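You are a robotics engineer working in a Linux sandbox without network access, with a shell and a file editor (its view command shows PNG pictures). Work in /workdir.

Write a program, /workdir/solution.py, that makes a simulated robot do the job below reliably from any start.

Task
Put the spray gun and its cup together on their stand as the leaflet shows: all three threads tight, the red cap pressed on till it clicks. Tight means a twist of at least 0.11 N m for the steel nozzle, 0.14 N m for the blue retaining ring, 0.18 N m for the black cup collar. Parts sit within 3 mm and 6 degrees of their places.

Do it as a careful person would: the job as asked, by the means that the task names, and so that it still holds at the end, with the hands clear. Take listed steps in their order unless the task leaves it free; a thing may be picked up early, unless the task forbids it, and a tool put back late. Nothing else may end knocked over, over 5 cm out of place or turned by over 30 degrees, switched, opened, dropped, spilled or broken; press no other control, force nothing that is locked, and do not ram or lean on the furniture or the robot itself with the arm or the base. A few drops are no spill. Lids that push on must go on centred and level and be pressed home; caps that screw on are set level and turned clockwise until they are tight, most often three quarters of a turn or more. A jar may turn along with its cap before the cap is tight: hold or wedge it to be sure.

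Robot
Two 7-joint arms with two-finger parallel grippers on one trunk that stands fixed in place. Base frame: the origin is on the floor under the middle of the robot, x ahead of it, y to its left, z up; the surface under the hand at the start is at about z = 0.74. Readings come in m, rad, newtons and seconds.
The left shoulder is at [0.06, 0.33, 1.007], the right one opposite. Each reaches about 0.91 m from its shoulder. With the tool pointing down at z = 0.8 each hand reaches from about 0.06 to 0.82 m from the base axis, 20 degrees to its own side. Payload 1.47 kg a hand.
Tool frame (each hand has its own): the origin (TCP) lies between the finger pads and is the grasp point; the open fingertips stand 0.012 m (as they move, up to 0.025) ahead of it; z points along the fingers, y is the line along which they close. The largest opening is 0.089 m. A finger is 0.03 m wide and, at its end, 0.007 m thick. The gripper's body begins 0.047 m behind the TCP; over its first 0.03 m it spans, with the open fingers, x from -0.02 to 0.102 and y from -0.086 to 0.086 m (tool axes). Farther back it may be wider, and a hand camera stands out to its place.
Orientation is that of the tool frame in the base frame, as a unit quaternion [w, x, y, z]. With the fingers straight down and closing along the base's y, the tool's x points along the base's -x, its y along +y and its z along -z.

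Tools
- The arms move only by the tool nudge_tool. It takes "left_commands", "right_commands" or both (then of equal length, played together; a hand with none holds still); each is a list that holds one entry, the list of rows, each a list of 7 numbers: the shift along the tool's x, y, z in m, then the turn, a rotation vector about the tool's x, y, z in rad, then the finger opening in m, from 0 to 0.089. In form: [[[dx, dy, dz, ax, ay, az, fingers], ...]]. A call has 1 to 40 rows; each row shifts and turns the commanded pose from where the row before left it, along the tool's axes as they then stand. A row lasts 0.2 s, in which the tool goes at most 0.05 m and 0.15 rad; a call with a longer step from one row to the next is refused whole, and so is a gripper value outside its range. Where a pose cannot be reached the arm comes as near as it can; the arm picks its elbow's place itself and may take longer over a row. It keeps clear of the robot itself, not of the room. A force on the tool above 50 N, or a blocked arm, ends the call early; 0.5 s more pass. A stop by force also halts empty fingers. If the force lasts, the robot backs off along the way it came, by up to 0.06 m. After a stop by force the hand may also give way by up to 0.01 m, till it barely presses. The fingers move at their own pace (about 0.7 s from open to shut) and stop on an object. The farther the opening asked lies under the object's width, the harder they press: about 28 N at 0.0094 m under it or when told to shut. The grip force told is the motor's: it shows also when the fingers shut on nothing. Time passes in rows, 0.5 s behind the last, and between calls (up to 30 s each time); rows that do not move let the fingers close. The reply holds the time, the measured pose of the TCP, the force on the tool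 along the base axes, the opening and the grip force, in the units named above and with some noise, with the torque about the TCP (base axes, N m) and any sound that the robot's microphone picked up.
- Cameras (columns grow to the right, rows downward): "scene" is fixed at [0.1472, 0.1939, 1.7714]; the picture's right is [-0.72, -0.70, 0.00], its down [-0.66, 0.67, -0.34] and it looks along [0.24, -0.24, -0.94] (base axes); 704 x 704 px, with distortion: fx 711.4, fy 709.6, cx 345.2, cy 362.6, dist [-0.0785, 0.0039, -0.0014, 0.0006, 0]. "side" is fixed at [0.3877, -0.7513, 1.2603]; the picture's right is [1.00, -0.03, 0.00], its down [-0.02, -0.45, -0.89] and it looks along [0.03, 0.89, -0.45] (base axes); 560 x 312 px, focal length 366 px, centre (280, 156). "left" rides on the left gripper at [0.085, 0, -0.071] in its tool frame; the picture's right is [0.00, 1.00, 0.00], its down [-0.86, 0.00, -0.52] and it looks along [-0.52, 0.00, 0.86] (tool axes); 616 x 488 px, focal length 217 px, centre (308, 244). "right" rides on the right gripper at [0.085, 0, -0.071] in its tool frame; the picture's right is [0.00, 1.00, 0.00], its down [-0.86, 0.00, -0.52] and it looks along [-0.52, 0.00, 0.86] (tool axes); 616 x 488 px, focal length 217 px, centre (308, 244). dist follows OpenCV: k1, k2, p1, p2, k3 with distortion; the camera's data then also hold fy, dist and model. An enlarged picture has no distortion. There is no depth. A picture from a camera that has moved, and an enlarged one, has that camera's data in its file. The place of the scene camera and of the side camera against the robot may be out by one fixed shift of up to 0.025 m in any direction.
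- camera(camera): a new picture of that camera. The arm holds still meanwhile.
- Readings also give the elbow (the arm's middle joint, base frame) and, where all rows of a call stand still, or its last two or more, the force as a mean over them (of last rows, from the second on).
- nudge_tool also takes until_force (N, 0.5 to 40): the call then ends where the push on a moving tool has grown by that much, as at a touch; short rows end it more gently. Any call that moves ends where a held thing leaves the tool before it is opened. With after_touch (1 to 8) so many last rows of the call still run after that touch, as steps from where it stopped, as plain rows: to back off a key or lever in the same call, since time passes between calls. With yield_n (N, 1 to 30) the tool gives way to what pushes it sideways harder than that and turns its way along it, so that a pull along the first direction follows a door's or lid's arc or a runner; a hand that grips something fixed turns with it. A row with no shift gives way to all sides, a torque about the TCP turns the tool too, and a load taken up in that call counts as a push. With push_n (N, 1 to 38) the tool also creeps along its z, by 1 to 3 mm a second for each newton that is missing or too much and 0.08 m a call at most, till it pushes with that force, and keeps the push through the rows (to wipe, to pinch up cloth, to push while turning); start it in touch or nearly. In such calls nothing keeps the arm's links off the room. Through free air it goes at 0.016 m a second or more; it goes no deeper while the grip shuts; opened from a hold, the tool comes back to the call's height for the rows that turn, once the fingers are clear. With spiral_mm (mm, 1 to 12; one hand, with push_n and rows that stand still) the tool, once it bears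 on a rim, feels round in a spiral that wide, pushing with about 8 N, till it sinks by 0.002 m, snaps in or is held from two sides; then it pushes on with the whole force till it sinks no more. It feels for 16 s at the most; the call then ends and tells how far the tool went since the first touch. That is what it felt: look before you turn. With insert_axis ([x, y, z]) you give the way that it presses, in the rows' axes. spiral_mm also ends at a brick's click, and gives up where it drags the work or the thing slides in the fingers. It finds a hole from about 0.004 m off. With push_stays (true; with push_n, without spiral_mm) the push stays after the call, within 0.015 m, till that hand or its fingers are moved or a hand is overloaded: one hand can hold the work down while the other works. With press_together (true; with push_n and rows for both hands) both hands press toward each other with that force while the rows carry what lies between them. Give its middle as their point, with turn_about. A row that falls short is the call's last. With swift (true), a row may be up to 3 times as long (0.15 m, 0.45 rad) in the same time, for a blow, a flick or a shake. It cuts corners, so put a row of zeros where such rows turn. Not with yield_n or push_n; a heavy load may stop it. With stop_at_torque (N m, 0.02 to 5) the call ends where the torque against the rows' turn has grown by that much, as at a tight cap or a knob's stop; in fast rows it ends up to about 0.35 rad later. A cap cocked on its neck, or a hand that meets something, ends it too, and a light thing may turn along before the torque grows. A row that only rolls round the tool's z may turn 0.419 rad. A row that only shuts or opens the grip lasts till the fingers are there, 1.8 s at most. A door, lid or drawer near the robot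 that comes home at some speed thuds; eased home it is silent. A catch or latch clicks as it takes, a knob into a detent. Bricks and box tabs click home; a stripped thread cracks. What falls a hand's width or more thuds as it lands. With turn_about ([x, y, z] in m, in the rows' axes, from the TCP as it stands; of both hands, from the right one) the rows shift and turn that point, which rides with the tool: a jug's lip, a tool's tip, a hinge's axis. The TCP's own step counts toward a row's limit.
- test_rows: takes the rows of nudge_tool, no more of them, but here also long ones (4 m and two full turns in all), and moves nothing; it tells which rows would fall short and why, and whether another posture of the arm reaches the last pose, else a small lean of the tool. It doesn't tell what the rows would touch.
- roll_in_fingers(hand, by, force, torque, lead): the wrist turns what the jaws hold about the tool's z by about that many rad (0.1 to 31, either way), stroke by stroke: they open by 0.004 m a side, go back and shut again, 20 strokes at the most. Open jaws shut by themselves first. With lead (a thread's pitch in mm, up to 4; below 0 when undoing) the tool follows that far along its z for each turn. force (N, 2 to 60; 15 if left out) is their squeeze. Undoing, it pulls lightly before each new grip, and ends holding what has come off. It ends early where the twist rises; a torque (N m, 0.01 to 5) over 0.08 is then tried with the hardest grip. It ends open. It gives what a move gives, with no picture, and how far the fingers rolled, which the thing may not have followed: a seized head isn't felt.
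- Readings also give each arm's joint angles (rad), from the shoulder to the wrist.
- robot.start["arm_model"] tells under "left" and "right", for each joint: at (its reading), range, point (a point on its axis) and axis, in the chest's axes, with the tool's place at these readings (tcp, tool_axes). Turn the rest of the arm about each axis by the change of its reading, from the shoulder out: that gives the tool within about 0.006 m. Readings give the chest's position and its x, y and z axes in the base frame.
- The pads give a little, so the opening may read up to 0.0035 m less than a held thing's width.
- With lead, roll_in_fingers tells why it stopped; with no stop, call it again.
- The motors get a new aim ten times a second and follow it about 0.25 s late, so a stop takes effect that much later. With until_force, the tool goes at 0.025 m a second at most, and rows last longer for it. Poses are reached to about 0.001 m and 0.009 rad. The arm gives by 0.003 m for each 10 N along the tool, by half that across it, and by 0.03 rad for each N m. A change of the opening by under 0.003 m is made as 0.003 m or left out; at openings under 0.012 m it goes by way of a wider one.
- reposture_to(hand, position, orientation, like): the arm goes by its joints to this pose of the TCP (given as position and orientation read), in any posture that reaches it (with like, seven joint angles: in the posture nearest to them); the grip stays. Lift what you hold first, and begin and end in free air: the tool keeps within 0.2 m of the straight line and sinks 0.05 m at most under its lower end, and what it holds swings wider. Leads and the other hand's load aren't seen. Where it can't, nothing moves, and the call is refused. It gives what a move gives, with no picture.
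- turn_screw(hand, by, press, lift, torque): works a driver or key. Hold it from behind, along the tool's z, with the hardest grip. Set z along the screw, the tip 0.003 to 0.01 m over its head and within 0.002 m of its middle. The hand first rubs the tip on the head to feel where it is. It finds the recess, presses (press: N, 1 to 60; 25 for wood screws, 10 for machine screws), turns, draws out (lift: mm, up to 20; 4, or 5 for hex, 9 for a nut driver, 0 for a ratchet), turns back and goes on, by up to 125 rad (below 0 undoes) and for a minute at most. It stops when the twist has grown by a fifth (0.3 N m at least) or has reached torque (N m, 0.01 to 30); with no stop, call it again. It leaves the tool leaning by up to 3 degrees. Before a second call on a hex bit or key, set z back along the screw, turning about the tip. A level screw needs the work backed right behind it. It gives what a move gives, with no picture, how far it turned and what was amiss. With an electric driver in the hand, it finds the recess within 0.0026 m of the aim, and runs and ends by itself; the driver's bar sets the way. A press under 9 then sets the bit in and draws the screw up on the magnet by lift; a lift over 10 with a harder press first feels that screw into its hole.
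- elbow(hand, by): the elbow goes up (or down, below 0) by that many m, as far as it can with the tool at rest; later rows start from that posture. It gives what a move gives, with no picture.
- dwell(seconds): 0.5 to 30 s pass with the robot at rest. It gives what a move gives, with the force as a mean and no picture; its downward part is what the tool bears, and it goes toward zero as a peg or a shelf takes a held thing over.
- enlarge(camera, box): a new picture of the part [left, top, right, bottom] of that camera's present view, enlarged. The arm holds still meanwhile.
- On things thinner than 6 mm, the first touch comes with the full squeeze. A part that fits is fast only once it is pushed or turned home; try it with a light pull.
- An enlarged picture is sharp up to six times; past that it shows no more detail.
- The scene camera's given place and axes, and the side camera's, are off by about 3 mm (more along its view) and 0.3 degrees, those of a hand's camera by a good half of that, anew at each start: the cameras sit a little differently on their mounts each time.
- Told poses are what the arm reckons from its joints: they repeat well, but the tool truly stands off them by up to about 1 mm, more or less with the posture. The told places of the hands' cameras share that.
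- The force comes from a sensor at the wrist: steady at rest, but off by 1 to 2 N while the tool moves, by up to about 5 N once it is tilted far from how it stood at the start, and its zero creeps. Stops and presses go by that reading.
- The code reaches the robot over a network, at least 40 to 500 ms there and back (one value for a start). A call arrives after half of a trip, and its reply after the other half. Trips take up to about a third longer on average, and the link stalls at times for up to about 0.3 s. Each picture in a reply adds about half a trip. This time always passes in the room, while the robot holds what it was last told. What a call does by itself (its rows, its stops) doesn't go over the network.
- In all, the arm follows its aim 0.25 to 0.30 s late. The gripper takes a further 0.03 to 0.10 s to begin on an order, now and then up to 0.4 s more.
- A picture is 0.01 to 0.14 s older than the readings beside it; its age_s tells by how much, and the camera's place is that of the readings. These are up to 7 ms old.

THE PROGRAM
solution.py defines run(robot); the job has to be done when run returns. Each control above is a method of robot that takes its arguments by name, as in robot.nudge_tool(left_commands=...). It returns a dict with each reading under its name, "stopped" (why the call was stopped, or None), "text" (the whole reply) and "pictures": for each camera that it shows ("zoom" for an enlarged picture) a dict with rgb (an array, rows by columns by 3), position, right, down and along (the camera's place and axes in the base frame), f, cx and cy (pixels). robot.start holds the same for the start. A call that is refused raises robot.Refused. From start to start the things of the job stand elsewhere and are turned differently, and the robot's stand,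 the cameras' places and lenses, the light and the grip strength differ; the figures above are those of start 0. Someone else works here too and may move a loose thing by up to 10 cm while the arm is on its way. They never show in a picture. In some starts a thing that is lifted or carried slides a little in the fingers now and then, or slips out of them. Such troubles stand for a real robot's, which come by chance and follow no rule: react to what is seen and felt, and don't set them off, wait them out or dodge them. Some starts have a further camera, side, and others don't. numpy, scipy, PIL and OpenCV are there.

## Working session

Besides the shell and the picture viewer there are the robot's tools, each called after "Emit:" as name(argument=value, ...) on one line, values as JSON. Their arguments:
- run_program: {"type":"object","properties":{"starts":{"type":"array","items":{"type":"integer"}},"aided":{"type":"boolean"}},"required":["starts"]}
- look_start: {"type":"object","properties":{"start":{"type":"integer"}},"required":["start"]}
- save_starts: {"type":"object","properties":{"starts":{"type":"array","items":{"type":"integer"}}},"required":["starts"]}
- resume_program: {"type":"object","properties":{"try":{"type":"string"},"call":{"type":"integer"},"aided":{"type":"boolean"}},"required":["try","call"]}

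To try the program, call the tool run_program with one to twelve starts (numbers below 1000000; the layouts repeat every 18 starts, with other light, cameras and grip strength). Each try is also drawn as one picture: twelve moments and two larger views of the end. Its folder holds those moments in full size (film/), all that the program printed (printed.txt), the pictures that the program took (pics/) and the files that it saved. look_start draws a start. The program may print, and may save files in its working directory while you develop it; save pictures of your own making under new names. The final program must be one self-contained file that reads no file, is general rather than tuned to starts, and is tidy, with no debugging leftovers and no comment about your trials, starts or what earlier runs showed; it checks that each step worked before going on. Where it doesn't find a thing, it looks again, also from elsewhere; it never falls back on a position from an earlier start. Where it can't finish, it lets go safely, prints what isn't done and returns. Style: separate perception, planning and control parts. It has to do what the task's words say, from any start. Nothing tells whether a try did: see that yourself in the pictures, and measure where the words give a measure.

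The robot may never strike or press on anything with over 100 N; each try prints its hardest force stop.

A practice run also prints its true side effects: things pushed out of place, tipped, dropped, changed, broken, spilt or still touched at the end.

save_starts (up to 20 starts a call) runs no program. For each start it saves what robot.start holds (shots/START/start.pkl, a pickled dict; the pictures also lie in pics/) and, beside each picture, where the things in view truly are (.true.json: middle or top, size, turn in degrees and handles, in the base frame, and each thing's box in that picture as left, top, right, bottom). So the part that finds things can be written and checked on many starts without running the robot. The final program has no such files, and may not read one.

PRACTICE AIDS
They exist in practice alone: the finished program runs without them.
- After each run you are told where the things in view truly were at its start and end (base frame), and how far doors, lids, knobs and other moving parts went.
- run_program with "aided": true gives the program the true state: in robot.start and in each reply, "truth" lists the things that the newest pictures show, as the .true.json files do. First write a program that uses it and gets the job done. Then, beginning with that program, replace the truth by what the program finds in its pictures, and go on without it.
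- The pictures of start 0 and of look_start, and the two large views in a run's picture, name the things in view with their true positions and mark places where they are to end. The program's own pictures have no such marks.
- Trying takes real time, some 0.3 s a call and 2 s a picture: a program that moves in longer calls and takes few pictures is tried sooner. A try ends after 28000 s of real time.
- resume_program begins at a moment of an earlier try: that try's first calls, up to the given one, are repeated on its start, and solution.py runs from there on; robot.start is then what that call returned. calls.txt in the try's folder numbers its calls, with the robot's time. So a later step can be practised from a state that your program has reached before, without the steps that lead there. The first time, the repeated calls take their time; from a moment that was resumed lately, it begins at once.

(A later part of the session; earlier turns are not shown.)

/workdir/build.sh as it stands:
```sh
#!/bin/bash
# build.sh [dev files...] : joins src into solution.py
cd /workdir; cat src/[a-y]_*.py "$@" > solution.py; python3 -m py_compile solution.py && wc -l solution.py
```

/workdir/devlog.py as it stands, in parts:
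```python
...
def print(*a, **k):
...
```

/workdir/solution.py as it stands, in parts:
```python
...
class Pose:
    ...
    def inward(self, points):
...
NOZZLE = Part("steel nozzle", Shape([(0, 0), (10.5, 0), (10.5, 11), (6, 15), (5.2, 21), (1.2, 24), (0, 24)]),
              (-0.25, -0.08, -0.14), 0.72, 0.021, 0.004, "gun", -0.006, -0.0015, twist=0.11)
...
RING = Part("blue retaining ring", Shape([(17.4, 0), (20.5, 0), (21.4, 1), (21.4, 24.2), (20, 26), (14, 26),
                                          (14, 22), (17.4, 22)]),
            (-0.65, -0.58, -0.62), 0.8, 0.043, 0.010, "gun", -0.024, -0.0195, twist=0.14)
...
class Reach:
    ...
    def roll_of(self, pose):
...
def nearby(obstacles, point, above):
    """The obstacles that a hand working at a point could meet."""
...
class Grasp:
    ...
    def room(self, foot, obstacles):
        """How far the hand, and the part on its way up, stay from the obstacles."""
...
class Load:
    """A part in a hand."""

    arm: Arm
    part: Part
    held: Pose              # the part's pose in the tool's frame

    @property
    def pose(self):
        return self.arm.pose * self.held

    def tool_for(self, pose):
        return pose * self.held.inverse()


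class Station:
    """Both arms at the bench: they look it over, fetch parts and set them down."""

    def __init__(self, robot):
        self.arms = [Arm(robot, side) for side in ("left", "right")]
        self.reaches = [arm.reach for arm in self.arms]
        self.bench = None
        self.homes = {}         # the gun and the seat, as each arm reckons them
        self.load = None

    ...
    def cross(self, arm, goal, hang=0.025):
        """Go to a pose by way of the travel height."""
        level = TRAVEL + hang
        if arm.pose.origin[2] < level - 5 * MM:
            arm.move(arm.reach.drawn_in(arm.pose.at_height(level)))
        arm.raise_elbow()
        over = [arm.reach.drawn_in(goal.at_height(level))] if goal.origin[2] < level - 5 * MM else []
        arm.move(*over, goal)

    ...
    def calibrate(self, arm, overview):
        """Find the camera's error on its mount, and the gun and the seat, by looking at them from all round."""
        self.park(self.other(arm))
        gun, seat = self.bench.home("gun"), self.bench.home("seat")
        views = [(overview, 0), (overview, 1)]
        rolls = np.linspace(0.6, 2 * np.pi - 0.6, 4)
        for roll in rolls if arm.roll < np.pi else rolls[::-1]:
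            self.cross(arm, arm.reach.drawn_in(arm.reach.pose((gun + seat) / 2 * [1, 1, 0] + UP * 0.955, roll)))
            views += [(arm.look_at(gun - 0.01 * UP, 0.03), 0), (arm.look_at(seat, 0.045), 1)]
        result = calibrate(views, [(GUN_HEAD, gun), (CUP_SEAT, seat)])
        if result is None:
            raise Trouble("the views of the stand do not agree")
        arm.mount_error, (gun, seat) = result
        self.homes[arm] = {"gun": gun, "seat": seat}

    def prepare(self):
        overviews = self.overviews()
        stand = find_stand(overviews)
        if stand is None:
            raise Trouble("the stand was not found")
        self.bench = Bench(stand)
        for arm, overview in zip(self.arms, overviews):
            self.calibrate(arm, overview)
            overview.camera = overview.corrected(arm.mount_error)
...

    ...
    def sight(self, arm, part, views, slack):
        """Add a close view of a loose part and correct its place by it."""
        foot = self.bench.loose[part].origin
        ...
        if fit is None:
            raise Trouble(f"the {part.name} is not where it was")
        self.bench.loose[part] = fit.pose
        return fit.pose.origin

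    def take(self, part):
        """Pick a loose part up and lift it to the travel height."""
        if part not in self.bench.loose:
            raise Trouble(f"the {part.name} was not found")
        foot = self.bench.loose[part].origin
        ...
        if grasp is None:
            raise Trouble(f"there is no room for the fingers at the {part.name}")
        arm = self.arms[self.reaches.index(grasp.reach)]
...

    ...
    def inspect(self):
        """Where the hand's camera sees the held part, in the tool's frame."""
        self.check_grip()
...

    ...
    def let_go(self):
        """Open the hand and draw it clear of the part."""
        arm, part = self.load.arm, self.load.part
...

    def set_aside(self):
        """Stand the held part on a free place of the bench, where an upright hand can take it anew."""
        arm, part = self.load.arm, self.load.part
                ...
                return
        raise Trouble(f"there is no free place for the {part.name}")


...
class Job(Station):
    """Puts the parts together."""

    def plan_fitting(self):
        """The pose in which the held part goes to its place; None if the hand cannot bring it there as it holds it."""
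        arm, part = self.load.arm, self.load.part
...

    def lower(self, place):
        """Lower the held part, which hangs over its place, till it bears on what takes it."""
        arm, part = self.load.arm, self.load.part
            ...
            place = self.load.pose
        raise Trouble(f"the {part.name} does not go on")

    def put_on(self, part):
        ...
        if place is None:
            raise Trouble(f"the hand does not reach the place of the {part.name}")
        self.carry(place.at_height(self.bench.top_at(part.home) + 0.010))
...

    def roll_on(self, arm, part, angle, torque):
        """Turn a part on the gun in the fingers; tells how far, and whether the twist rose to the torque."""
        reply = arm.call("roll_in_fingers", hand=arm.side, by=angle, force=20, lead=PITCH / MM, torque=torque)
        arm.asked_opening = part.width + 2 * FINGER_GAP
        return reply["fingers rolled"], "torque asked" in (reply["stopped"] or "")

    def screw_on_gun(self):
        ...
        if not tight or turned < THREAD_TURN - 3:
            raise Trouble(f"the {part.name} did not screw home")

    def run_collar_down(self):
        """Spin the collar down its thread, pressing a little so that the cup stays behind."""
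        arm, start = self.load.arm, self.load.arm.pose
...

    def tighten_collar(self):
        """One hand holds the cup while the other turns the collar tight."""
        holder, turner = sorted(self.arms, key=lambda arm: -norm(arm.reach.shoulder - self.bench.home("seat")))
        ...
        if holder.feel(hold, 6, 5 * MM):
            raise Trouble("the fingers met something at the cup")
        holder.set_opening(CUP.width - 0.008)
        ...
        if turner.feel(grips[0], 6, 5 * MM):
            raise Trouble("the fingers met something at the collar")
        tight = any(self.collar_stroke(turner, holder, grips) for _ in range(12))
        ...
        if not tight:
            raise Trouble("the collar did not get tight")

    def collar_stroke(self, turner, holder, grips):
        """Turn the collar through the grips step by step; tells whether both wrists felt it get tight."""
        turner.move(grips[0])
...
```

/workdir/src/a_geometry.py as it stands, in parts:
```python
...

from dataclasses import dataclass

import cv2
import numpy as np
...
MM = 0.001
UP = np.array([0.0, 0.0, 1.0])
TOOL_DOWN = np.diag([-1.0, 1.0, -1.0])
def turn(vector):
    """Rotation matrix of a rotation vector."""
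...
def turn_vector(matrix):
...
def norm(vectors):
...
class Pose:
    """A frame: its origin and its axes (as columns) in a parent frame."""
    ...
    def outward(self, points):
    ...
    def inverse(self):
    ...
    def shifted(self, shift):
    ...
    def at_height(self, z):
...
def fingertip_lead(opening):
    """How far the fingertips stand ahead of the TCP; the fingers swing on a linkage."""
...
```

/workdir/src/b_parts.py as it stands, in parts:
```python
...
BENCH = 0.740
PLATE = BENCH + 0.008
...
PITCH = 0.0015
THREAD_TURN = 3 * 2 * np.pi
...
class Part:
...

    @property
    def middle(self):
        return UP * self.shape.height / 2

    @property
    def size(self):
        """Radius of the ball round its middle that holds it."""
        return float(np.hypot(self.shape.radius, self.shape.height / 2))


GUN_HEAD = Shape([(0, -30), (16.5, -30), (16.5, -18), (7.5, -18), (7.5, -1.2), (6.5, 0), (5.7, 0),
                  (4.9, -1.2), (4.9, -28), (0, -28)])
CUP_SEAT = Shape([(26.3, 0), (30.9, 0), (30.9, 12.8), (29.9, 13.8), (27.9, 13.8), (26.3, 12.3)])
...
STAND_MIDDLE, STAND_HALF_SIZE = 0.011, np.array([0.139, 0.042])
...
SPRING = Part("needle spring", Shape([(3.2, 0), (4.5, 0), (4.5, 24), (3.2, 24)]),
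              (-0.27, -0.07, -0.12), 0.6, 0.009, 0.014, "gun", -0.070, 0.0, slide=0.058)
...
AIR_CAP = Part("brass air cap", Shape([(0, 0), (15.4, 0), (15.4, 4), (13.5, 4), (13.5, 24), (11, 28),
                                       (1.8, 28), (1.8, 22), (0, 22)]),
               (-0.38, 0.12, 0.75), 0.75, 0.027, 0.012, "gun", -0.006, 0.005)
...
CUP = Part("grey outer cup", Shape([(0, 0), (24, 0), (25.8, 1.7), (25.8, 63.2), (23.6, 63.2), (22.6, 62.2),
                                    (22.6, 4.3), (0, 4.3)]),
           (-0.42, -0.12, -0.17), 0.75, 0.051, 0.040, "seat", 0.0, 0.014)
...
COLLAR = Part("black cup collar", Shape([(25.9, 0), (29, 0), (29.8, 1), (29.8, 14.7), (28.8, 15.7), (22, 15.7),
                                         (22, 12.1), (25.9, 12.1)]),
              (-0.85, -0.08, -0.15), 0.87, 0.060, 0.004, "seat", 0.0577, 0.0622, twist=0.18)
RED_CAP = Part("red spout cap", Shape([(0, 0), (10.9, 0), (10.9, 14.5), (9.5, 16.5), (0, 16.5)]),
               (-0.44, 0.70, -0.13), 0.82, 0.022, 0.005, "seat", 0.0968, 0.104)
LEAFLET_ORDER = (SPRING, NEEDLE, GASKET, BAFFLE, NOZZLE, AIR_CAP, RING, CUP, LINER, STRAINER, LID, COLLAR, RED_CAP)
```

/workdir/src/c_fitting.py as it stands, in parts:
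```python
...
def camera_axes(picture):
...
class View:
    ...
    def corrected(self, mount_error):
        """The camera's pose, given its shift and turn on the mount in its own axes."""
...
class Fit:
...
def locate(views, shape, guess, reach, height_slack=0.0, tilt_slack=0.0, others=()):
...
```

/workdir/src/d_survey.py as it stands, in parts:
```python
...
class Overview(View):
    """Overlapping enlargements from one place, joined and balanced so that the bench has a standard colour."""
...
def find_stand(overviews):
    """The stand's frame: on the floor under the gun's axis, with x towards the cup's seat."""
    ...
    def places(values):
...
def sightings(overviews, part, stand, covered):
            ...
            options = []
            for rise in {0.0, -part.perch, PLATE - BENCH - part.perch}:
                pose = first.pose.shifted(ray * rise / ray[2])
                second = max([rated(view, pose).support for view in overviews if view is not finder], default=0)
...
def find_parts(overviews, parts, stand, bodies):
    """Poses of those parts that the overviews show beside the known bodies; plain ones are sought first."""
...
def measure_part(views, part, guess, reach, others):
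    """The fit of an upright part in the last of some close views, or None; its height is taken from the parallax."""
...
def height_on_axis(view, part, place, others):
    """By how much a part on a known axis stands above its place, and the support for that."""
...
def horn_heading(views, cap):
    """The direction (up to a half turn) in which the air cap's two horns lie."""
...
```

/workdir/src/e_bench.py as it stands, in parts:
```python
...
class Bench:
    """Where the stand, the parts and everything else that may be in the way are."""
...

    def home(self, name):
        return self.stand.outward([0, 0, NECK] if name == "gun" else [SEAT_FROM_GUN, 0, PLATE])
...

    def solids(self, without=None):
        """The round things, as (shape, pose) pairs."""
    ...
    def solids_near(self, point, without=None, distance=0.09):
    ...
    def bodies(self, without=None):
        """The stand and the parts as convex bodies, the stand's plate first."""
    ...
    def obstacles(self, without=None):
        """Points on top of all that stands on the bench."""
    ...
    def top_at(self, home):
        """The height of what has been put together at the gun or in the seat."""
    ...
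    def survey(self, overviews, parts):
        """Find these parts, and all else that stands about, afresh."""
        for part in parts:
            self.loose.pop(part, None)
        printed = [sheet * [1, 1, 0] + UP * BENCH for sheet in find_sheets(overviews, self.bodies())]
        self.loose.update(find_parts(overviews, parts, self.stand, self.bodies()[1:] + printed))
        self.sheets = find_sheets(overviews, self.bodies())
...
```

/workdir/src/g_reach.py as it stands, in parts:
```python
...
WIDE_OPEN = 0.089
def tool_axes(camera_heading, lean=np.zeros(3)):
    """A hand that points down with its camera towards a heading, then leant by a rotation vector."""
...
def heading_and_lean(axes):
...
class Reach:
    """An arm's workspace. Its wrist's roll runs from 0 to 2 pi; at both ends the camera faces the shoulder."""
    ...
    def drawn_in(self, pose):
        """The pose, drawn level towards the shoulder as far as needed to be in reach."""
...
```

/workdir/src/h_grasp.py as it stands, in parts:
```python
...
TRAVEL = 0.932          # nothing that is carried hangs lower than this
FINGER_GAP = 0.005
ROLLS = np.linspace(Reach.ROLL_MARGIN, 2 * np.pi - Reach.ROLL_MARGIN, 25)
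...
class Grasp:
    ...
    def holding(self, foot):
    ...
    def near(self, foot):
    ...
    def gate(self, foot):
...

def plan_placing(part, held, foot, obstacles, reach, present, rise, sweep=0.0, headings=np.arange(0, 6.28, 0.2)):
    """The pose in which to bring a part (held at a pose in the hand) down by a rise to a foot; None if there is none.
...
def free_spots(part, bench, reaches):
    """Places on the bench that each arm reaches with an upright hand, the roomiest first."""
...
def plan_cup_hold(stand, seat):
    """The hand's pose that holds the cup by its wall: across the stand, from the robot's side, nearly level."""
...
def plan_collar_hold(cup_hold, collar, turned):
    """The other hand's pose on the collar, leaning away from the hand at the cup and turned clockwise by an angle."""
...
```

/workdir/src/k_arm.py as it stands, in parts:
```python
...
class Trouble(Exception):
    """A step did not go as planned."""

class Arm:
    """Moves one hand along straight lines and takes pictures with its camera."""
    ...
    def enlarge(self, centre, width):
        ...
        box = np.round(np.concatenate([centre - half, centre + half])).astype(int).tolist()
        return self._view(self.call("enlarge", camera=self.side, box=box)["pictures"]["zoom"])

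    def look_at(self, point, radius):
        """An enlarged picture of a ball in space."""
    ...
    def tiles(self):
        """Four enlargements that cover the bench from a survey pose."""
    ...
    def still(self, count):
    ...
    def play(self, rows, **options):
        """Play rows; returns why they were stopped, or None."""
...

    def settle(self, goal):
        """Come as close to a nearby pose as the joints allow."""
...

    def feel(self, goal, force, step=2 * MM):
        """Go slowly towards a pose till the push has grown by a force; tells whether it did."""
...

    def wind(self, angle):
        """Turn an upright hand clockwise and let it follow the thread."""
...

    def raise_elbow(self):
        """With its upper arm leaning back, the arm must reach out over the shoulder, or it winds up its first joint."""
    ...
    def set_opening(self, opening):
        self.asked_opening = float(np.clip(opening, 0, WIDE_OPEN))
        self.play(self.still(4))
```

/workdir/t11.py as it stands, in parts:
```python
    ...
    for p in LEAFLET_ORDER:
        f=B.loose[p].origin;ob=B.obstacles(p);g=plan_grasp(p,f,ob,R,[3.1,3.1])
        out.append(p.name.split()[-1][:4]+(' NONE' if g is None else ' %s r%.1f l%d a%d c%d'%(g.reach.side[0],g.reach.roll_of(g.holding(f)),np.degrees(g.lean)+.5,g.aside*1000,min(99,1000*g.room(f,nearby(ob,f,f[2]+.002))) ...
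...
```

```bash
cd /workdir; python3 - <<'E'
def sub(f,a,b):
    s=open(f).read(); assert s.count(a)==1,(f,a,s.count(a)); open(f,'w').write(s.replace(a,b))
K='src/k_arm.py'
s=open(K).read()
a=s.index('class Arm:'); b=s.index('    @property\n    def pose')
s=s[:a]+'''class Link:
    """The robot's controls, with its newest readings and all that it has heard."""

    def __init__(self, robot):
        self.robot, self.start = robot, robot.start
        self.readings, self.sounds = dict(robot.start), []

    def call(self, control, **arguments):
        try:
            reply = getattr(self.robot, control)(**arguments)
        except self.robot.Refused as refusal:
            raise Trouble(f"{control} was refused: {refusal}") from refusal
        self.readings.update(reply)
        self.sounds += [line for line in reply["text"].splitlines() if line.startswith("heard")]
        return reply


class Arm:
    """Moves one hand along straight lines and takes pictures with its camera."""

    def __init__(self, link, side):
        self.link, self.side = link, side
        self.reach = Reach(side, link.start["arm_model"][side], link.start["chest position"])
        self.lens = link.start["pictures"][side]
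        self.mount_error = np.zeros(6)
        self.asked_opening = min(self.opening, WIDE_OPEN)
        self.camera_in_tool = self.pose.inverse() * Pose(self.lens["position"], camera_axes(self.lens))

    # ---- readings ----

    def reading(self, name):
        return np.array(self.link.readings[f"{self.side}_{name}"], float)

'''+s[b:]
s=s.replace('self.call(','self.link.call(')
s=s.replace('''    @property
    def lift_force(self):
        return float(self.reading("contact_force")[2])
''','''    @property
    def grips(self):
        return self.reading("finger_force") > 4 and self.opening > 1.5 * MM
''')
a=s.index('    def settle('); b=s.index('    def feel(')
s=s[:a]+'''    def settle(self, goal, tolerance=0.35 * MM):
        """Come as close to a nearby pose as the joints allow."""
        for _ in range(4):
            miss = self.pose.inverse() * goal
            if norm(miss.origin * [1, 1, 0.5]) < tolerance and norm(turn_vector(miss.axes)) < 0.008:
                return
            self.play(self.rows([goal]) + self.still(1))

'''+s[b:]
a=s.index('    def wind('); b=s.index('    def raise_elbow(')
s=s[:a]+'''    def back_off(self, distance):
        self.move(self.reach.drawn_in(self.pose.shifted(-self.pose.axes[:, 2] * distance)))

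'''+s[b:]
s=s.replace("self.play(self.still(4))","self.play(self.still(3))")
open(K,'w').write(s)
sub('src/e_bench.py','''        for part in parts:
            self.loose.pop(part, None)
''','''        last_seen = {part: self.loose.pop(part) for part in parts if part in self.loose}
''')
sub('src/e_bench.py','''self.loose.update(find_parts(overviews, parts, self.stand, self.bodies()[1:] + printed))''','''self.loose.update({**last_seen, **find_parts(overviews, parts, self.stand, self.bodies()[1:] + printed)})''')
sub('src/e_bench.py','''"""Find these parts, and all else that stands about, afresh."""''','''"""Find these parts, and all else that stands about, afresh; a hidden part keeps its last place."""''')
E
cat > src/m_job.py <<'E'


# =============================================================================
# Control: moving about the bench and keeping track of it
# =============================================================================

SURVEY_PLACES = {"left": (0.49, 0.22, 1.15), "right": (0.49, -0.14, 1.15)}
SURVEY_SHIFTS = ((0, 0, 0), (0.04, 0.04, 0), (0.06, -0.04, 0), (-0.03, 0.02, 0))
PARKING_PLACES = {"left": (0.33, 0.42, 1.08), "right": (0.33, -0.42, 1.08)}


@dataclass
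class Load:
    """A part in a hand."""

    arm: Arm
    part: Part
    held: Pose              # the part's pose in the tool's frame
    seen: Fit = None        # the same, as the hand's camera showed it before the lift

    @property
    def pose(self):
        return self.arm.pose * self.held

    def tool_for(self, pose):
        return pose * self.held.inverse()


class Station:
    """Both arms at the bench: they look it over, fetch parts and set them down."""

    def __init__(self, robot):
        self.link = Link(robot)
        self.arms = [Arm(self.link, side) for side in ("left", "right")]
        self.reaches = [arm.reach for arm in self.arms]
        self.survey_shifts = cycle(np.array(SURVEY_SHIFTS))
        self.bench = None
        self.homes = {}         # the gun and the seat, as each arm reckons them
        self.load = None

    # ---- moving about ----

    def cross(self, arm, goal, hang=0.025):
        """Go to a pose by way of the travel height."""
        level = TRAVEL + hang
        if arm.pose.origin[2] < level - 5 * MM:
            arm.move(arm.reach.drawn_in(arm.pose.at_height(level)))
        arm.raise_elbow()
        over = [arm.reach.drawn_in(goal.at_height(level))] if goal.origin[2] < level - 5 * MM else []
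        arm.move(*over, goal)

    def hover(self, arm, point, roll):
        self.cross(arm, arm.reach.drawn_in(arm.reach.pose([*point[:2], TRAVEL + 0.025], roll)))

    def park(self, arm):
        place = PARKING_PLACES[arm.side]
        if norm(arm.pose.origin - place) > 0.02:
            self.cross(arm, arm.reach.pose(place, np.clip(arm.roll, ROLLS[0], ROLLS[-1])))

    def other(self, arm):
        return self.arms[arm is self.arms[0]]

    # ---- looking the bench over ----

    def overviews(self):
        """A picture of the whole bench from each hand; each time from other places."""
        shift = next(self.survey_shifts)
        for arm in sorted(self.arms, key=lambda arm: arm.pose.origin[2]):
            self.cross(arm, Pose(SURVEY_PLACES[arm.side] + shift, TOOL_DOWN))
        return [Overview(arm.tiles()) for arm in self.arms]

    def calibrate(self, arm, overview):
        """Find the camera's error on its mount, and the gun and the seat, by looking at them from all round."""
        self.park(self.other(arm))
        gun, seat = self.bench.home("gun"), self.bench.home("seat")
        views = [(overview, 0), (overview, 1)]
        rolls = np.linspace(0.6, 2 * np.pi - 0.6, 4)
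        for roll in rolls if arm.roll < np.pi else rolls[::-1]:
            self.hover(arm, (gun + seat) / 2, roll)
            views += [(arm.look_at(gun - 0.01 * UP, 0.03), 0), (arm.look_at(seat, 0.045), 1)]
        result = calibrate(views, [(GUN_HEAD, gun), (CUP_SEAT, seat)])
        if result is None:
            raise Trouble("the views of the stand do not agree")
        arm.mount_error, (gun, seat) = result
        self.homes[arm] = {"gun": gun, "seat": seat}

    def map_bench(self):
        overviews = self.overviews()
        stand = find_stand(overviews)
        if stand is None:
            raise Trouble("the stand was not found")
        self.bench = Bench(stand)
        for arm, overview in zip(self.arms, overviews):
            self.calibrate(arm, overview)
            overview.camera = overview.corrected(arm.mount_error)
        gun, seat = (np.mean([self.homes[arm][name] for arm in self.arms], axis=0) for name in ("gun", "seat"))
        self.bench.stand = Pose(gun * [1, 1, 0], turn(UP * np.arctan2(*(seat - gun)[1::-1])))
        self.bench.survey(overviews, LEAFLET_ORDER)
        if len(self.bench.loose) < len(LEAFLET_ORDER):
            self.survey()

    def survey(self):
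        self.bench.survey(self.overviews(), [part for part in LEAFLET_ORDER if part not in self.bench.fitted])

    # ---- fetching a part ----

    def plan_grasp(self, part, foot, upright_only=False):
        return plan_grasp(part, foot, self.bench.home(part.home), self.bench.obstacles(part), self.reaches,
                          [arm.roll for arm in self.arms], upright_only)

    def sight(self, arm, part, views, slack):
        """Add a close view of a loose part and correct its place by it."""
        foot = self.bench.loose.pop(part).origin
        views.append(arm.look_at(foot + part.middle, part.size + slack))
        fit = measure_part(views, part, Pose(foot), slack, self.bench.solids_near(foot))
        if fit is None:
            raise Trouble(f"the {part.name} is not where it was")
        self.bench.loose[part] = fit.pose
        return fit.pose.origin

    def take(self, part):
        """Pick a loose part up and lift it to the travel height."""
        if part not in self.bench.loose:
            raise Trouble(f"the {part.name} was not found")
        foot = self.bench.loose[part].origin
        grasp = self.plan_grasp(part, foot)
        if grasp is None:
            raise Trouble(f"there is no room for the fingers at the {part.name}")
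        arm = self.arms[self.reaches.index(grasp.reach)]
        self.park(self.other(arm))
        arm.asked_opening = grasp.opening
        self.cross(arm, grasp.gate(foot))
        views = []
        arm.move(grasp.near(self.sight(arm, part, views, 0.012)))
        foot = self.sight(arm, part, views, 0.004)
        self.close_on(arm, grasp, Pose(foot, turn(UP * horn_heading(views, Pose(foot))) if part is AIR_CAP else None))
        arm.move(arm.pose.shifted(UP * 0.015), grasp.near(foot).shifted(UP * 0.005), grasp.gate(foot))

    def close_on(self, arm, grasp, pose):
        """Go down round a part from the near pose and grip it."""
        part, foot = grasp.part, pose.origin
        arm.settle(grasp.near(foot), 1.5 * MM)
        if not arm.feel(grasp.holding(foot), 8, 5 * MM):
            arm.settle(grasp.holding(foot), (0.35 if part.twist else 0.6) * MM)
            arm.set_opening(part.width - 0.006)
        if not (arm.grips and part.fits_between(arm.opening)):
            arm.set_opening(grasp.opening)
            arm.move(grasp.near(foot))
            raise Trouble(f"the fingers did not close on the {part.name}")
        del self.bench.loose[part]
        self.load = Load(arm, part, arm.pose.inverse() * pose)
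        self.load.held.origin[1] = 0
        self.load.seen = self.look_at_load()

    def look_at_load(self):
        """Where the hand's camera sees the held part, in the tool's frame."""
        arm, part, pose = self.load.arm, self.load.part, self.load.pose
        fit = locate([arm.look_at(pose.outward(part.middle), part.size + 0.008)], part.shape, pose, 0.006)
        return Fit(arm.pose.inverse() * fit.pose, fit.support)

    def check_grip(self):
        if not (self.load.arm.grips and self.load.part.fits_between(self.load.arm.opening)):
            raise Trouble(f"the {self.load.part.name} has slipped")

    def check_hold(self):
        """Make sure that the part still sits in the fingers as it did."""
        self.check_grip()
        load, now = self.load, self.look_at_load()
        slide = min(abs(now.pose.origin[0] - pose.origin[0]) for pose in (load.held, load.seen.pose))
        if slide > 1.3 * MM or now.support < 0.55 * load.seen.support:
            raise Trouble(f"the {load.part.name} has slid in the fingers")

    # ---- setting it down ----

    def carry(self, pose):
        hang = max(self.load.arm.pose.origin[2] - self.load.pose.origin[2], 0.025)
        self.cross(self.load.arm, self.load.tool_for(pose), hang)

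    def let_go(self):
        """Open the hand and draw it clear of the part."""
        arm, part = self.load.arm, self.load.part
        arm.set_opening(part.width + 2 * FINGER_GAP)
        self.load = None
        arm.back_off(part.shape.height - part.tips + 0.016)

    def set_aside(self):
        """Stand the held part on a free place of the bench, where an upright hand can take it anew."""
        arm, part = self.load.arm, self.load.part
        for spot in free_spots(part, self.bench, self.reaches)[:30]:
            pose = plan_placing(part, self.load.held, spot, self.bench.obstacles(), arm.reach, arm.roll, 0.03)
            if pose and self.plan_grasp(part, spot, upright_only=True):
                self.carry(pose.shifted(UP * 0.022))
                arm.feel(self.load.tool_for(pose.shifted(-UP * 0.005)), 3)
                self.bench.loose[part] = Pose([*self.load.pose.origin[:2], BENCH])
                self.let_go()
                return
        raise Trouble(f"there is no free place for the {part.name}")

    def empty_hand(self):
        if self.load and self.load.arm.grips:
            self.set_aside()
        self.load = None


# =============================================================================
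# Control: the job
# =============================================================================

ATTEMPTS = 5
COLLAR_STROKE = 1.8


def persist(step, recover=lambda: None):
    """Do a step; after trouble, recover and do it again, a few times."""
    for attempt in range(ATTEMPTS):
        try:
            if attempt:
                recover()
            return step()
        except Trouble as trouble:
            if attempt == ATTEMPTS - 1:
                raise
            print(f"Trying again: {trouble}.")


class Job(Station):
    """Puts the parts together."""

    def __init__(self, robot):
        super().__init__(robot)
        self.to_do = [f"fit the {part.name}" for part in LEAFLET_ORDER]

    def assemble(self):
        persist(self.map_bench)
        for part in LEAFLET_ORDER:
            self.install(part)
            self.to_do.pop(0)

    def install(self, part):
        persist(lambda: self.fit(part), self.recover)
        if part is COLLAR:
            persist(self.tighten_collar)

    def recover(self):
        self.empty_hand()
        self.survey()

    def retire(self):
        """Put down what is still held and draw both hands clear."""
        for step in [self.empty_hand] + [lambda arm=arm: self.park(arm) for arm in self.arms]:
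            try:
                step()
            except Trouble as trouble:
                print(f"While clearing up: {trouble}.")

    # ---- bringing a part to its place ----

    def fit(self, part):
        self.take(part)
        place = self.plan_fitting()
        if place is None:
            self.set_aside()
            self.take(part)
            place = self.plan_fitting()
        if place is None:
            raise Trouble(f"the hand does not reach the place of the {part.name}")
        arm = self.load.arm
        self.carry(place.at_height(self.bench.top_at(part.home) + 0.008))
        self.check_hold()
        self.link.sounds.clear()
        self.lower(place)
        if part is RED_CAP:
            self.press_on()
        elif part is COLLAR:
            self.run_collar_down()
        elif part.twist:
            self.screw_on_gun()
        self.let_go()
        self.confirm(arm, part)
        self.bench.fitted.append(part)

    def plan_fitting(self):
        """The pose in which the held part goes to its place; None if the hand cannot bring it there as it holds it."""
        arm, part = self.load.arm, self.load.part
        if arm.pose.tilt > 0.05:
            return None
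        foot = self.homes[arm][part.home] + UP * (part.rest + part.slide)
        options = {"sweep": COLLAR_STROKE} if part is COLLAR else {}
        if part is AIR_CAP:
            options = {"headings": self.bench.stand_heading + np.array([0, np.pi])}
        rise = self.bench.top_at(part.home) + 0.010 - foot[2]
        return plan_placing(part, self.load.held, foot, self.bench.obstacles(), arm.reach, arm.roll, rise, **options)

    def lower(self, place):
        """Lower the held part, which hangs over its place, till it bears on what takes it."""
        arm, part = self.load.arm, self.load.part
        bears = place.origin[2] + (part.entry - part.rest if part.twist else 0)
        arm.settle(self.load.tool_for(place.at_height(self.bench.top_at(part.home) + 0.004)))
        for _ in range(3):
            arm.feel(self.load.tool_for(place.at_height(bears - (0 if part.slide else 0.003))), 5)
            self.check_grip()
            if self.load.pose.origin[2] < bears + 0.0025:
                return
            arm.play(arm.still(3), push_n=6, spiral_mm=3)
            place = self.load.pose
        raise Trouble(f"the {part.name} does not go on")

    def confirm(self, arm, part):
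        """See that a part sits in its place, if need be from several sides. The needle's height shows the spring's."""
        if part is SPRING:
            return
        place = Pose(self.homes[arm][part.home] + UP * part.rest)
        for roll in (None, 1.5, np.pi, 4.8):
            if roll:
                self.hover(arm, place.origin, roll)
            view = arm.look_at(place.outward(part.middle), max(part.size + 0.012, 0.03))
            rise, support = height_on_axis(view, part, place, self.bench.solids_near(place.origin))
            if support > 0.4 and abs(rise) < 2.8 * MM:
                return
        if support > 0.5:
            self.bench.loose[part] = place.shifted(UP * rise)
        raise Trouble(f"the {part.name} does not sit in its place")

    # ---- the threads on the gun ----

    def roll_on(self, angle, torque):
        """Turn the held part in the fingers; tells how far, and whether the twist rose to the torque."""
        arm = self.load.arm
        reply = self.link.call("roll_in_fingers", hand=arm.side, by=angle, force=20, lead=PITCH / MM, torque=torque)
        arm.asked_opening = self.load.part.width + 2 * FINGER_GAP
        return reply["fingers rolled"], "torque asked" in (reply["stopped"] or "")

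    def screw_on_gun(self):
        arm, part = self.load.arm, self.load.part
        turned, tight = 0.0, False
        for _ in range(4):
            rolled, tight = self.roll_on(max(THREAD_TURN + 2 - turned, 2), 1.3 * part.twist)
            turned += rolled
            if tight:
                break
        for _ in range(2):
            tight |= self.roll_on(0.6, 1.9 * part.twist)[1]
        if not tight or turned < THREAD_TURN - 3:
            self.link.call("roll_in_fingers", hand=arm.side, by=-turned - 1, force=20, lead=-PITCH / MM)
            arm.set_opening(part.width - 0.006)
            raise Trouble(f"the {part.name} did not screw home")

    # ---- the collar ----

    def run_collar_down(self):
        """Spin the collar down its thread, pressing a little so that the cup stays behind."""
        def rows(count, opening, advance=0.0, angle=0.0):
            return [[0, 0, advance / count, 0, 0, angle / count, opening]] * count

        arm, press, lead = self.load.arm, 0.002, PITCH * COLLAR_STROKE / (2 * np.pi)
        shut, clear = COLLAR.width - 0.007, COLLAR.width + 0.008
        forth = rows(1, shut) + rows(1, shut, press) + rows(6, shut, angle=COLLAR_STROKE) + rows(1, shut, lead - press)
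        back = rows(1, shut) + rows(1, clear) + rows(5, clear, angle=-COLLAR_STROKE) + rows(1, clear)
        for stroke in range(int(THREAD_TURN / COLLAR_STROKE) + 2):
            if arm.play(back + forth if stroke else forth):
                raise Trouble("the hand was stopped at the collar")

    def tighten_collar(self):
        """One hand holds the cup while the other turns the collar tight."""
        holder, turner = sorted(self.arms, key=lambda arm: -norm(arm.reach.shoulder - self.bench.home("seat")))
        hold = plan_cup_hold(self.bench.stand, self.homes[holder]["seat"])
        before = hold.shifted(-hold.axes[:, 2] * 0.055)
        self.park(turner)
        holder.asked_opening = CUP.width + 0.018
        self.cross(holder, Pose(before.at_height(1.0).origin, tool_axes(heading_and_lean(hold.axes)[0])))
        holder.move(before.at_height(0.95), before)
        try:
            if holder.feel(hold, 6, 5 * MM):
                raise Trouble("the fingers met something at the cup")
            holder.set_opening(CUP.width - 0.008)
            self.turn_collar(turner, holder, hold)
        finally:
            holder.set_opening(CUP.width + 0.018)
            holder.move(before, before.at_height(0.95))
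            self.park(holder)

    def turn_collar(self, turner, holder, hold):
        collar = self.homes[turner]["seat"] + UP * COLLAR.rest
        grips = [plan_collar_hold(hold, collar, angle) for angle in np.arange(-0.35, 0.36, 0.07)]
        above = grips[0].shifted(-grips[0].axes[:, 2] * 0.045)
        turner.asked_opening = COLLAR.width + 0.010
        self.cross(turner, above)
        try:
            if turner.feel(grips[0], 6, 5 * MM):
                raise Trouble("the fingers met something at the collar")
            if not any(self.collar_stroke(turner, holder, grips) for _ in range(12)):
                raise Trouble("the collar did not get tight")
        finally:
            turner.set_opening(COLLAR.width + 0.010)
            turner.move(above)
            self.park(turner)

    def collar_stroke(self, turner, holder, grips):
        """Turn the collar through the grips step by step; tells whether both wrists felt it get tight."""
        turner.asked_opening = COLLAR.width + 0.010
        turner.play(turner.still(2))
        turner.move(grips[0])
        unloaded, twists = turner.twist - holder.twist, [0.0]
        turner.set_opening(0)
        for grip, next_grip in zip(grips, grips[1:]):
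            move = grip.inverse() * next_grip
            turner.play([[*move.origin.tolist(), *turn_vector(move.axes).tolist(), 0]])
            twists.append((turner.twist - holder.twist - unloaded) / 2)
            if min(twists[-2:]) > 1.6 * COLLAR.twist:
                return True
        return False

    # ---- the red cap ----

    def clicked(self):
        return any("snap" in sound or "click" in sound for sound in self.link.sounds)

    def press_on(self):
        """Press the cap till it clicks: first in the grip and, if that is too weak, with the fingertips on its top."""
        arm, cap = self.load.arm, self.load.pose
        arm.set_opening(0)
        for force in (11, 14):
            if not self.clicked():
                arm.play(arm.still(8), push_n=force)
        if self.clicked():
            return
        load = self.load
        self.let_go()
        arm.set_opening(0)
        on_top = Pose(cap.origin + UP * (RED_CAP.shape.height + fingertip_lead(0)), arm.pose.axes)
        arm.move(on_top.shifted(UP * 0.006))
        arm.feel(on_top.shifted(-UP * 0.003), 4)
        for force in (18, 25, 32):
            if not self.clicked():
                arm.play(arm.still(8), push_n=force)
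        self.load = load
        if not self.clicked():
            self.let_go()
            self.bench.loose[RED_CAP] = Pose(cap.origin)
            raise Trouble("the red cap did not click")


def run(robot):
    job = Job(robot)
    try:
        job.assemble()
    except Trouble as trouble:
        print(f"Giving up: {trouble}.")
    job.retire()
    print(f"Not done: {', '.join(job.to_do)}." if job.to_do else "The gun and its cup are assembled.")
E
python3 - <<'E'
def sub(f,a,b):
    s=open(f).read(); assert s.count(a)==1,(f,a,s.count(a)); open(f,'w').write(s.replace(a,b))
sub('/workdir/src/a_geometry.py','from dataclasses import dataclass\n','from dataclasses import dataclass\nfrom itertools import cycle\n')
sub('/workdir/src/b_parts.py','''        return float(np.hypot(self.shape.radius, self.shape.height / 2))
''','''        return float(np.hypot(self.shape.radius, self.shape.height / 2))

    def fits_between(self, opening):
        return -0.0035 < opening - self.width < 0.003
''')
sub('/workdir/src/e_bench.py','''    def home(self, name):''','''    @property
    def stand_heading(self):
        return np.arctan2(*self.stand.axes[1::-1, 0])

    def home(self, name):''')
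E
```

```text
(no output)
```

```bash
cd /workdir; python3 - <<'E'
def sub(f,a,b):
    s=open(f).read(); assert s.count(a)==1,(f,a,s.count(a)); open(f,'w').write(s.replace(a,b))
J='src/m_job.py'
sub(J,'''        if part is RED_CAP:
            self.press_on()
        elif part is COLLAR:
            self.run_collar_down()
        elif part.twist:
            self.screw_on_gun()
        self.let_go()
        self.confirm''','''        finishes = {NOZZLE: self.screw_on_gun, RING: self.screw_on_gun, COLLAR: self.run_collar_down, RED_CAP: self.press_on}
        finishes.get(part, self.let_go)()
        self.confirm''')
sub(J,'''did not screw home")
''','''did not screw home")
        self.let_go()
''')
sub(J,'''                raise Trouble("the hand was stopped at the collar")
''','''                break
        self.let_go()
''')
s=open(J).read()
a=s.index('    def clicked('); b=s.index('def run(robot)')
s=s[:a]+'''    def push_till_click(self, arm, forces):
        for force in forces:
            if not self.link.heard_click:
                arm.play(arm.still(8), push_n=force)
        return self.link.heard_click

    def press_on(self):
        """Press the cap till it clicks: first in the grip and, if that is too weak, with the fingertips on its top."""
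        arm, cap = self.load.arm, self.load.pose
        arm.set_opening(0)
        clicked = self.push_till_click(arm, (11, 14))
        self.let_go()
        if not clicked:
            arm.set_opening(0)
            on_top = Pose(cap.origin + UP * (RED_CAP.shape.height + fingertip_lead(0)), arm.pose.axes)
            arm.move(on_top.shifted(UP * 0.006))
            arm.feel(on_top.shifted(-UP * 0.003), 4)
            clicked = self.push_till_click(arm, (18, 25, 32))
            arm.back_off(0.015)
        if not clicked:
            self.bench.loose[RED_CAP] = Pose(cap.origin)
            raise Trouble("the red cap did not click")


'''+s[b:]
s=s.replace("[part for part in LEAFLET_ORDER if part not in self.bench.fitted])","[part for part in LEAFLET_ORDER if not self.bench.is_on_stand(part)])")
open(J,'w').write(s)
sub('src/k_arm.py','''        return reply


class Arm''','''        return reply

    @property
    def heard_click(self):
        return any("snap" in sound or "click" in sound for sound in self.sounds)


class Arm''')
sub('src/e_bench.py','''    def solids(self, without=None):''','''    def is_on_stand(self, part):
        """Is the part fitted, or does it at least sit over its place?"""
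        over = part in self.loose and norm((self.loose[part].origin - self.home(part.home))[:2]) < 0.005
        return over or part in self.fitted

    def solids(self, without=None):''')
E
cat > devlog.py <<'E'

import pickle, time, base64
np.set_printoptions(precision=2, suppress=True, linewidth=200)
NCALL = [0]; LINK = [None]
def mm(x): return np.round(np.asarray(x) * 1000, 1).tolist()
LOG = open('log.txt', 'w')
def log(*a): print('[%d]' % NCALL[0], *a, flush=True, file=LOG)
def dump(name, v):
    cv2.imwrite(name + '.jpg', np.ascontiguousarray(np.clip(v.rgb, 0, 255).astype('uint8')[:, :, ::-1]), [1, 97])
    pickle.dump(dict(pic={k: x for k, x in v.picture.items() if k != 'rgb'}, tool=(v.tool.origin, v.tool.axes), opening=v.opening, camera=(v.camera.origin, v.camera.axes), truth=LINK[0].readings.get('truth')), open(name + '.pkl', 'wb'))
_call = Link.call
TRACE = open('trace.txt', 'w')
def call(self, control, **k):
    LINK[0] = self
    r = _call(self, control, **k); NCALL[0] += 1
    t = r.get('text', ''); side = k.get('hand') or k.get('camera') or ('left' if 'left_commands' in k else 'right'); R = self.readings
    print(NCALL[0], R['clock'], control, side, mm(R[side + '_position']), 'w', R[side + '_gripper_width'], R[side + '_finger_force'], 'F', R[side + '_contact_force'], 'T', R[side + '_torque'], 'J', R[side + '_joint angles'], file=TRACE, flush=True)
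    if control not in ('enlarge', 'nudge_tool', 'camera', 'elbow') or 'short' in t or r.get('stopped') and 'as much as was asked' not in r['stopped'] or 'heard' in t or 'spiral_mm' in k or 'push_n' in k:
        log('   ', control, side, '|', ' '.join(l for l in t.split('\n') if not l.startswith(('left_', 'right_', 'chest', 'truth', 'clock', 'left joints allow', 'right joints allow')))[:500], '| F', R[side + '_contact_force'])
    return r
Link.call = call
_enlarge = Arm.enlarge
def enlarge(self, c, w):
    v = _enlarge(self, c, w); v.name = 'v%03d' % NCALL[0]; dump(v.name, v); return v
Arm.enlarge = enlarge
def truth_of(part):
    for t in LINK[0].readings.get('truth', []):
        if t['name'] == part.name: return t
def tfoot(t): return np.r_[t['centre'][:2], t['foot_top_z'][0]]
_measure = measure_part
def measure_part(views, part, guess, *a):
    f = _measure(views, part, guess, *a); t = truth_of(part)
    log('  measure', part.name, views[-1].name, None if f is None else (mm(f.pose.origin), 'shift', mm(f.pose.origin - guess.origin), round(f.support, 2)), 'true', t and (mm(tfoot(t) - (f.pose if f else guess).origin), t['tilt']))
    return f
_cal = calibrate
def calibrate(*a):
    r = _cal(*a); log('calibrate', r and (mm(r[0]), mm(r[1]))); return r
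_plan = plan_grasp
def plan_grasp(part, foot, home, ob, *a, **k):
    g = _plan(part, foot, home, ob, *a, **k)
    log('plan', part.name, mm(foot), g and '%s roll %.1f lean %d aside %d room %d' % (g.reach.side, g.reach.roll_of(g.holding(foot)), np.degrees(g.lean) + .5, g.aside * 1000, min(99, 1000 * g.room(foot, nearby(ob, foot, foot[2] + min(part.tips - .002, .002))))), 't', LINK[0].readings['clock'])
    return g
def save_state(job, name, **more):
    b = job.bench
    P = lambda p: p and (p.origin, p.axes)
    pickle.dump(dict(call=NCALL[0], stand=P(b.stand), loose={k.name: P(v) for k, v in b.loose.items()}, fitted=[k.name for k in b.fitted], block=P(b.block),
        sheets=[s.astype('f4') for s in b.sheets], clutter=b.clutter.astype('f4'), homes=[job.homes[a] for a in job.arms], err=[a.mount_error for a in job.arms],
        asked=[a.asked_opening for a in job.arms], start={k: v for k, v in job.link.start.items() if k in ('arm_model', 'chest position')},
        lens=[{k: v for k, v in a.lens.items() if k != 'rgb'} for a in job.arms], cam=[P(a.camera_in_tool) for a in job.arms], more=more), open('state_%s.pkl' % name, 'wb'))
    log('state', name)
def load_job(robot, blob):
    import zlib
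    s = pickle.loads(zlib.decompress(base64.b64decode(blob))); N = {p.name: p for p in LEAFLET_ORDER}
    class R:
        Refused = robot.Refused
        start = {**robot.start, **s['start'], 'pictures': {side: {**s['lens'][i], 'rgb': np.zeros((488, 616, 3), 'uint8')} for i, side in enumerate(('left', 'right'))}}
        def __getattr__(self, k): return getattr(robot, k)
    job = Job(R()); NCALL[0] = s['call']; LINK[0] = job.link
    for i, a in enumerate(job.arms):
        a.mount_error, a.asked_opening, a.camera_in_tool = s['err'][i], s['asked'][i], Pose(*s['cam'][i]); job.homes[a] = s['homes'][i]
    b = job.bench = Bench(Pose(*s['stand'])); b.loose = {N[k]: Pose(*v) for k, v in s['loose'].items()}; b.fitted = [N[k] for k in s['fitted']]
    b.block = s['block'] and Pose(*s['block']); b.sheets, b.clutter = s['sheets'], s['clutter']
    return job, s['more']
_look = Station.look_at_load
def look_at_load(self):
    arm, part, held = self.load.arm, self.load.part, self.load.held
    f = _look(self); t = truth_of(part)
    log('  in hand', part.name, 'v%03d' % NCALL[0], 'w', arm.opening, 'grip', arm.reading('finger_force'), 'seen-exp', mm(f.pose.origin - held.origin), round(f.support, 2), 'true-exp', t and (mm(arm.pose.inward(tfoot(t)) - held.origin), t['tilt']))
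    return f
Station.look_at_load = look_at_load
_height = height_on_axis
def height_on_axis(view, part, place, others):
    r = _height(view, part, place, others); t = truth_of(part)
    log('  fitted', part.name, view.name, 'rise %.1f support %.2f' % (r[0] * 1000, r[1]), 'true', t and (mm(tfoot(t) - place.origin), t['tilt'], t['yaw']), *([truth_of(AIR_CAP) and truth_of(AIR_CAP)['yaw']] if part is RING else []), *([round(np.degrees(horn_heading([view], place)))] if part in (AIR_CAP,) else []))
    return r
_lower = Job.lower
def lower(self, place):
    try: _lower(self, place)
    finally:
        if self.load: log('  lowered', mm(self.load.pose.origin - self.homes[self.load.arm][self.load.part.home]), 'F', self.load.arm.reading('contact_force'))
Job.lower = lower
_install = Job.install
def install(self, part):
    if part in self.bench.fitted: return
    save_state(self, part.name.split()[-2] + '_' + part.name.split()[-1]); _install(self, part)
Job.install = install
_tighten = Job.tighten_collar
def tighten_collar(self):
    save_state(self, 'tighten'); _tighten(self)
Job.tighten_collar = tighten_collar
_survey = Bench.survey
def survey(self, overviews, parts):
    _survey(self, overviews, parts)
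    log('survey: missing', [p.name for p in parts if p not in self.loose], 'sheets', len(self.sheets), 'clutter', len(self.clutter), 'block', self.block is not None)
Bench.survey = survey
_print = print
def print(*a, **k):
    if 'file' in k: return _print(*a, **k)
    log('PRINT', *a); _print('[%d]' % NCALL[0], *a, **k)
_stroke = Job.collar_stroke
def collar_stroke(self, turner, holder, grips):
    play = turner.play; tw = []
    def p(rows, **k):
        r = play(rows, **k); tw.append((turner.twist, holder.twist)); return r
    turner.play = p
    try: r = _stroke(self, turner, holder, grips)
    finally: del turner.play
    log('  stroke', tw, 'F', turner.reading('contact_force'), holder.reading('contact_force'), holder.reading('joint angles'))
    return r
Job.collar_stroke = collar_stroke
if 'BLOB' in globals():
    _Job = Job
    def run(robot):
        job, more = load_job(robot, BLOB); job.map_bench = lambda: None
        if 'experiment' in globals(): return experiment(job)
        try: job.assemble()
        except Trouble as trouble: print('Giving up', trouble)
        job.retire()
E
./build.sh devlog.py; python3 -m pyflakes solution.py 2>/dev/null | head; sed -i 's/plan_grasp(p,f,ob,R/plan_grasp(p,f,B.home(p.home),ob,R/' t11.py; time python3 t11.py 3 11 0
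```

```text
1668 solution.py
3 survey 9 [('needle spring', array([-2., -4.,  8.])), ('grey outer cup', array([-4., -1.,  8.])), ('white cup liner', array([ 0., -2.,  8.])), ('green strainer', array([-6., -3.,  8.]))] 3 True
   spri l r3.1 l0 a0 c27 | need r r3.1 l0 a0 c11 | gask r r0.6 l0 a0 c35 | ring r r2.5 l0 a0 c29 | nozz r r3.1 l0 a0 c30 | cap r r1.8 l7 a0 c18 | ring r r3.1 l7 a0 c24 | cup l r3.1 l0 a0 c42 | line l r3.1 l0 a0 c96 | stra l r3.1 l0 a0 c71 | lid r r3.1 l0 a0 c33 | coll l r3.1 l7 a0 c19 | cap r r3.8 l0 a0 c23 2
11 survey 8 [] 1 True
   spri l r2.9 l28 a5 c6 | need r r2.7 l0 a0 c11 | gask r r3.6 l0 a0 c8 | ring r r2.7 l0 a0 c17 | nozz r r3.1 l0 a0 c21 | cap r r2.2 l0 a0 c21 | ring r r3.4 l0 a0 c18 | cup l r3.1 l0 a0 c47 | line l r3.1 l0 a0 c32 | stra l r3.1 l0 a0 c47 | lid l r3.1 l0 a0 c45 | coll l r2.0 l0 a0 c19 | cap l r1.5 l0 a0 c20 7
0 survey 9 [] 2 True
   spri l r4.5 l0 a0 c11 | need r r3.1 l0 a0 c11 | gask l r5.9 l0 a0 c65 | ring r r3.1 l0 a0 c35 | nozz l r3.1 l0 a0 c40 | cap r r3.4 l0 a0 c23 | ring l r5.0 l0 a0 c16 | cup l r3.1 l0 a0 c47 | line l r3.1 l0 a0 c81 | stra l r3.1 l0 a0 c32 | lid l r3.1 l0 a0 c52 | coll l r2.5 l0 a0 c32 | cap r r2.5 l0 a0 c24 3
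real	0m43.833s
user	0m43.545s
sys	0m0.624s
```

```bash
cd /workdir; python3 - <<'E'
def sub(f,a,b):
    s=open(f).read(); assert s.count(a)==1,(f,a,s.count(a)); open(f,'w').write(s.replace(a,b))
sub('src/d_survey.py','''            for rise in {0.0, -part.perch, PLATE - BENCH - part.perch}:
''','''            on_plate = (np.abs(stand.inward(place)[:2] - [STAND_MIDDLE, 0]) < STAND_HALF_SIZE + 0.01).all()
            for rise in {0.0, -part.perch, (PLATE - BENCH) * on_plate - part.perch}:
''')
E
./build.sh devlog.py
```

```text
1669 solution.py
```

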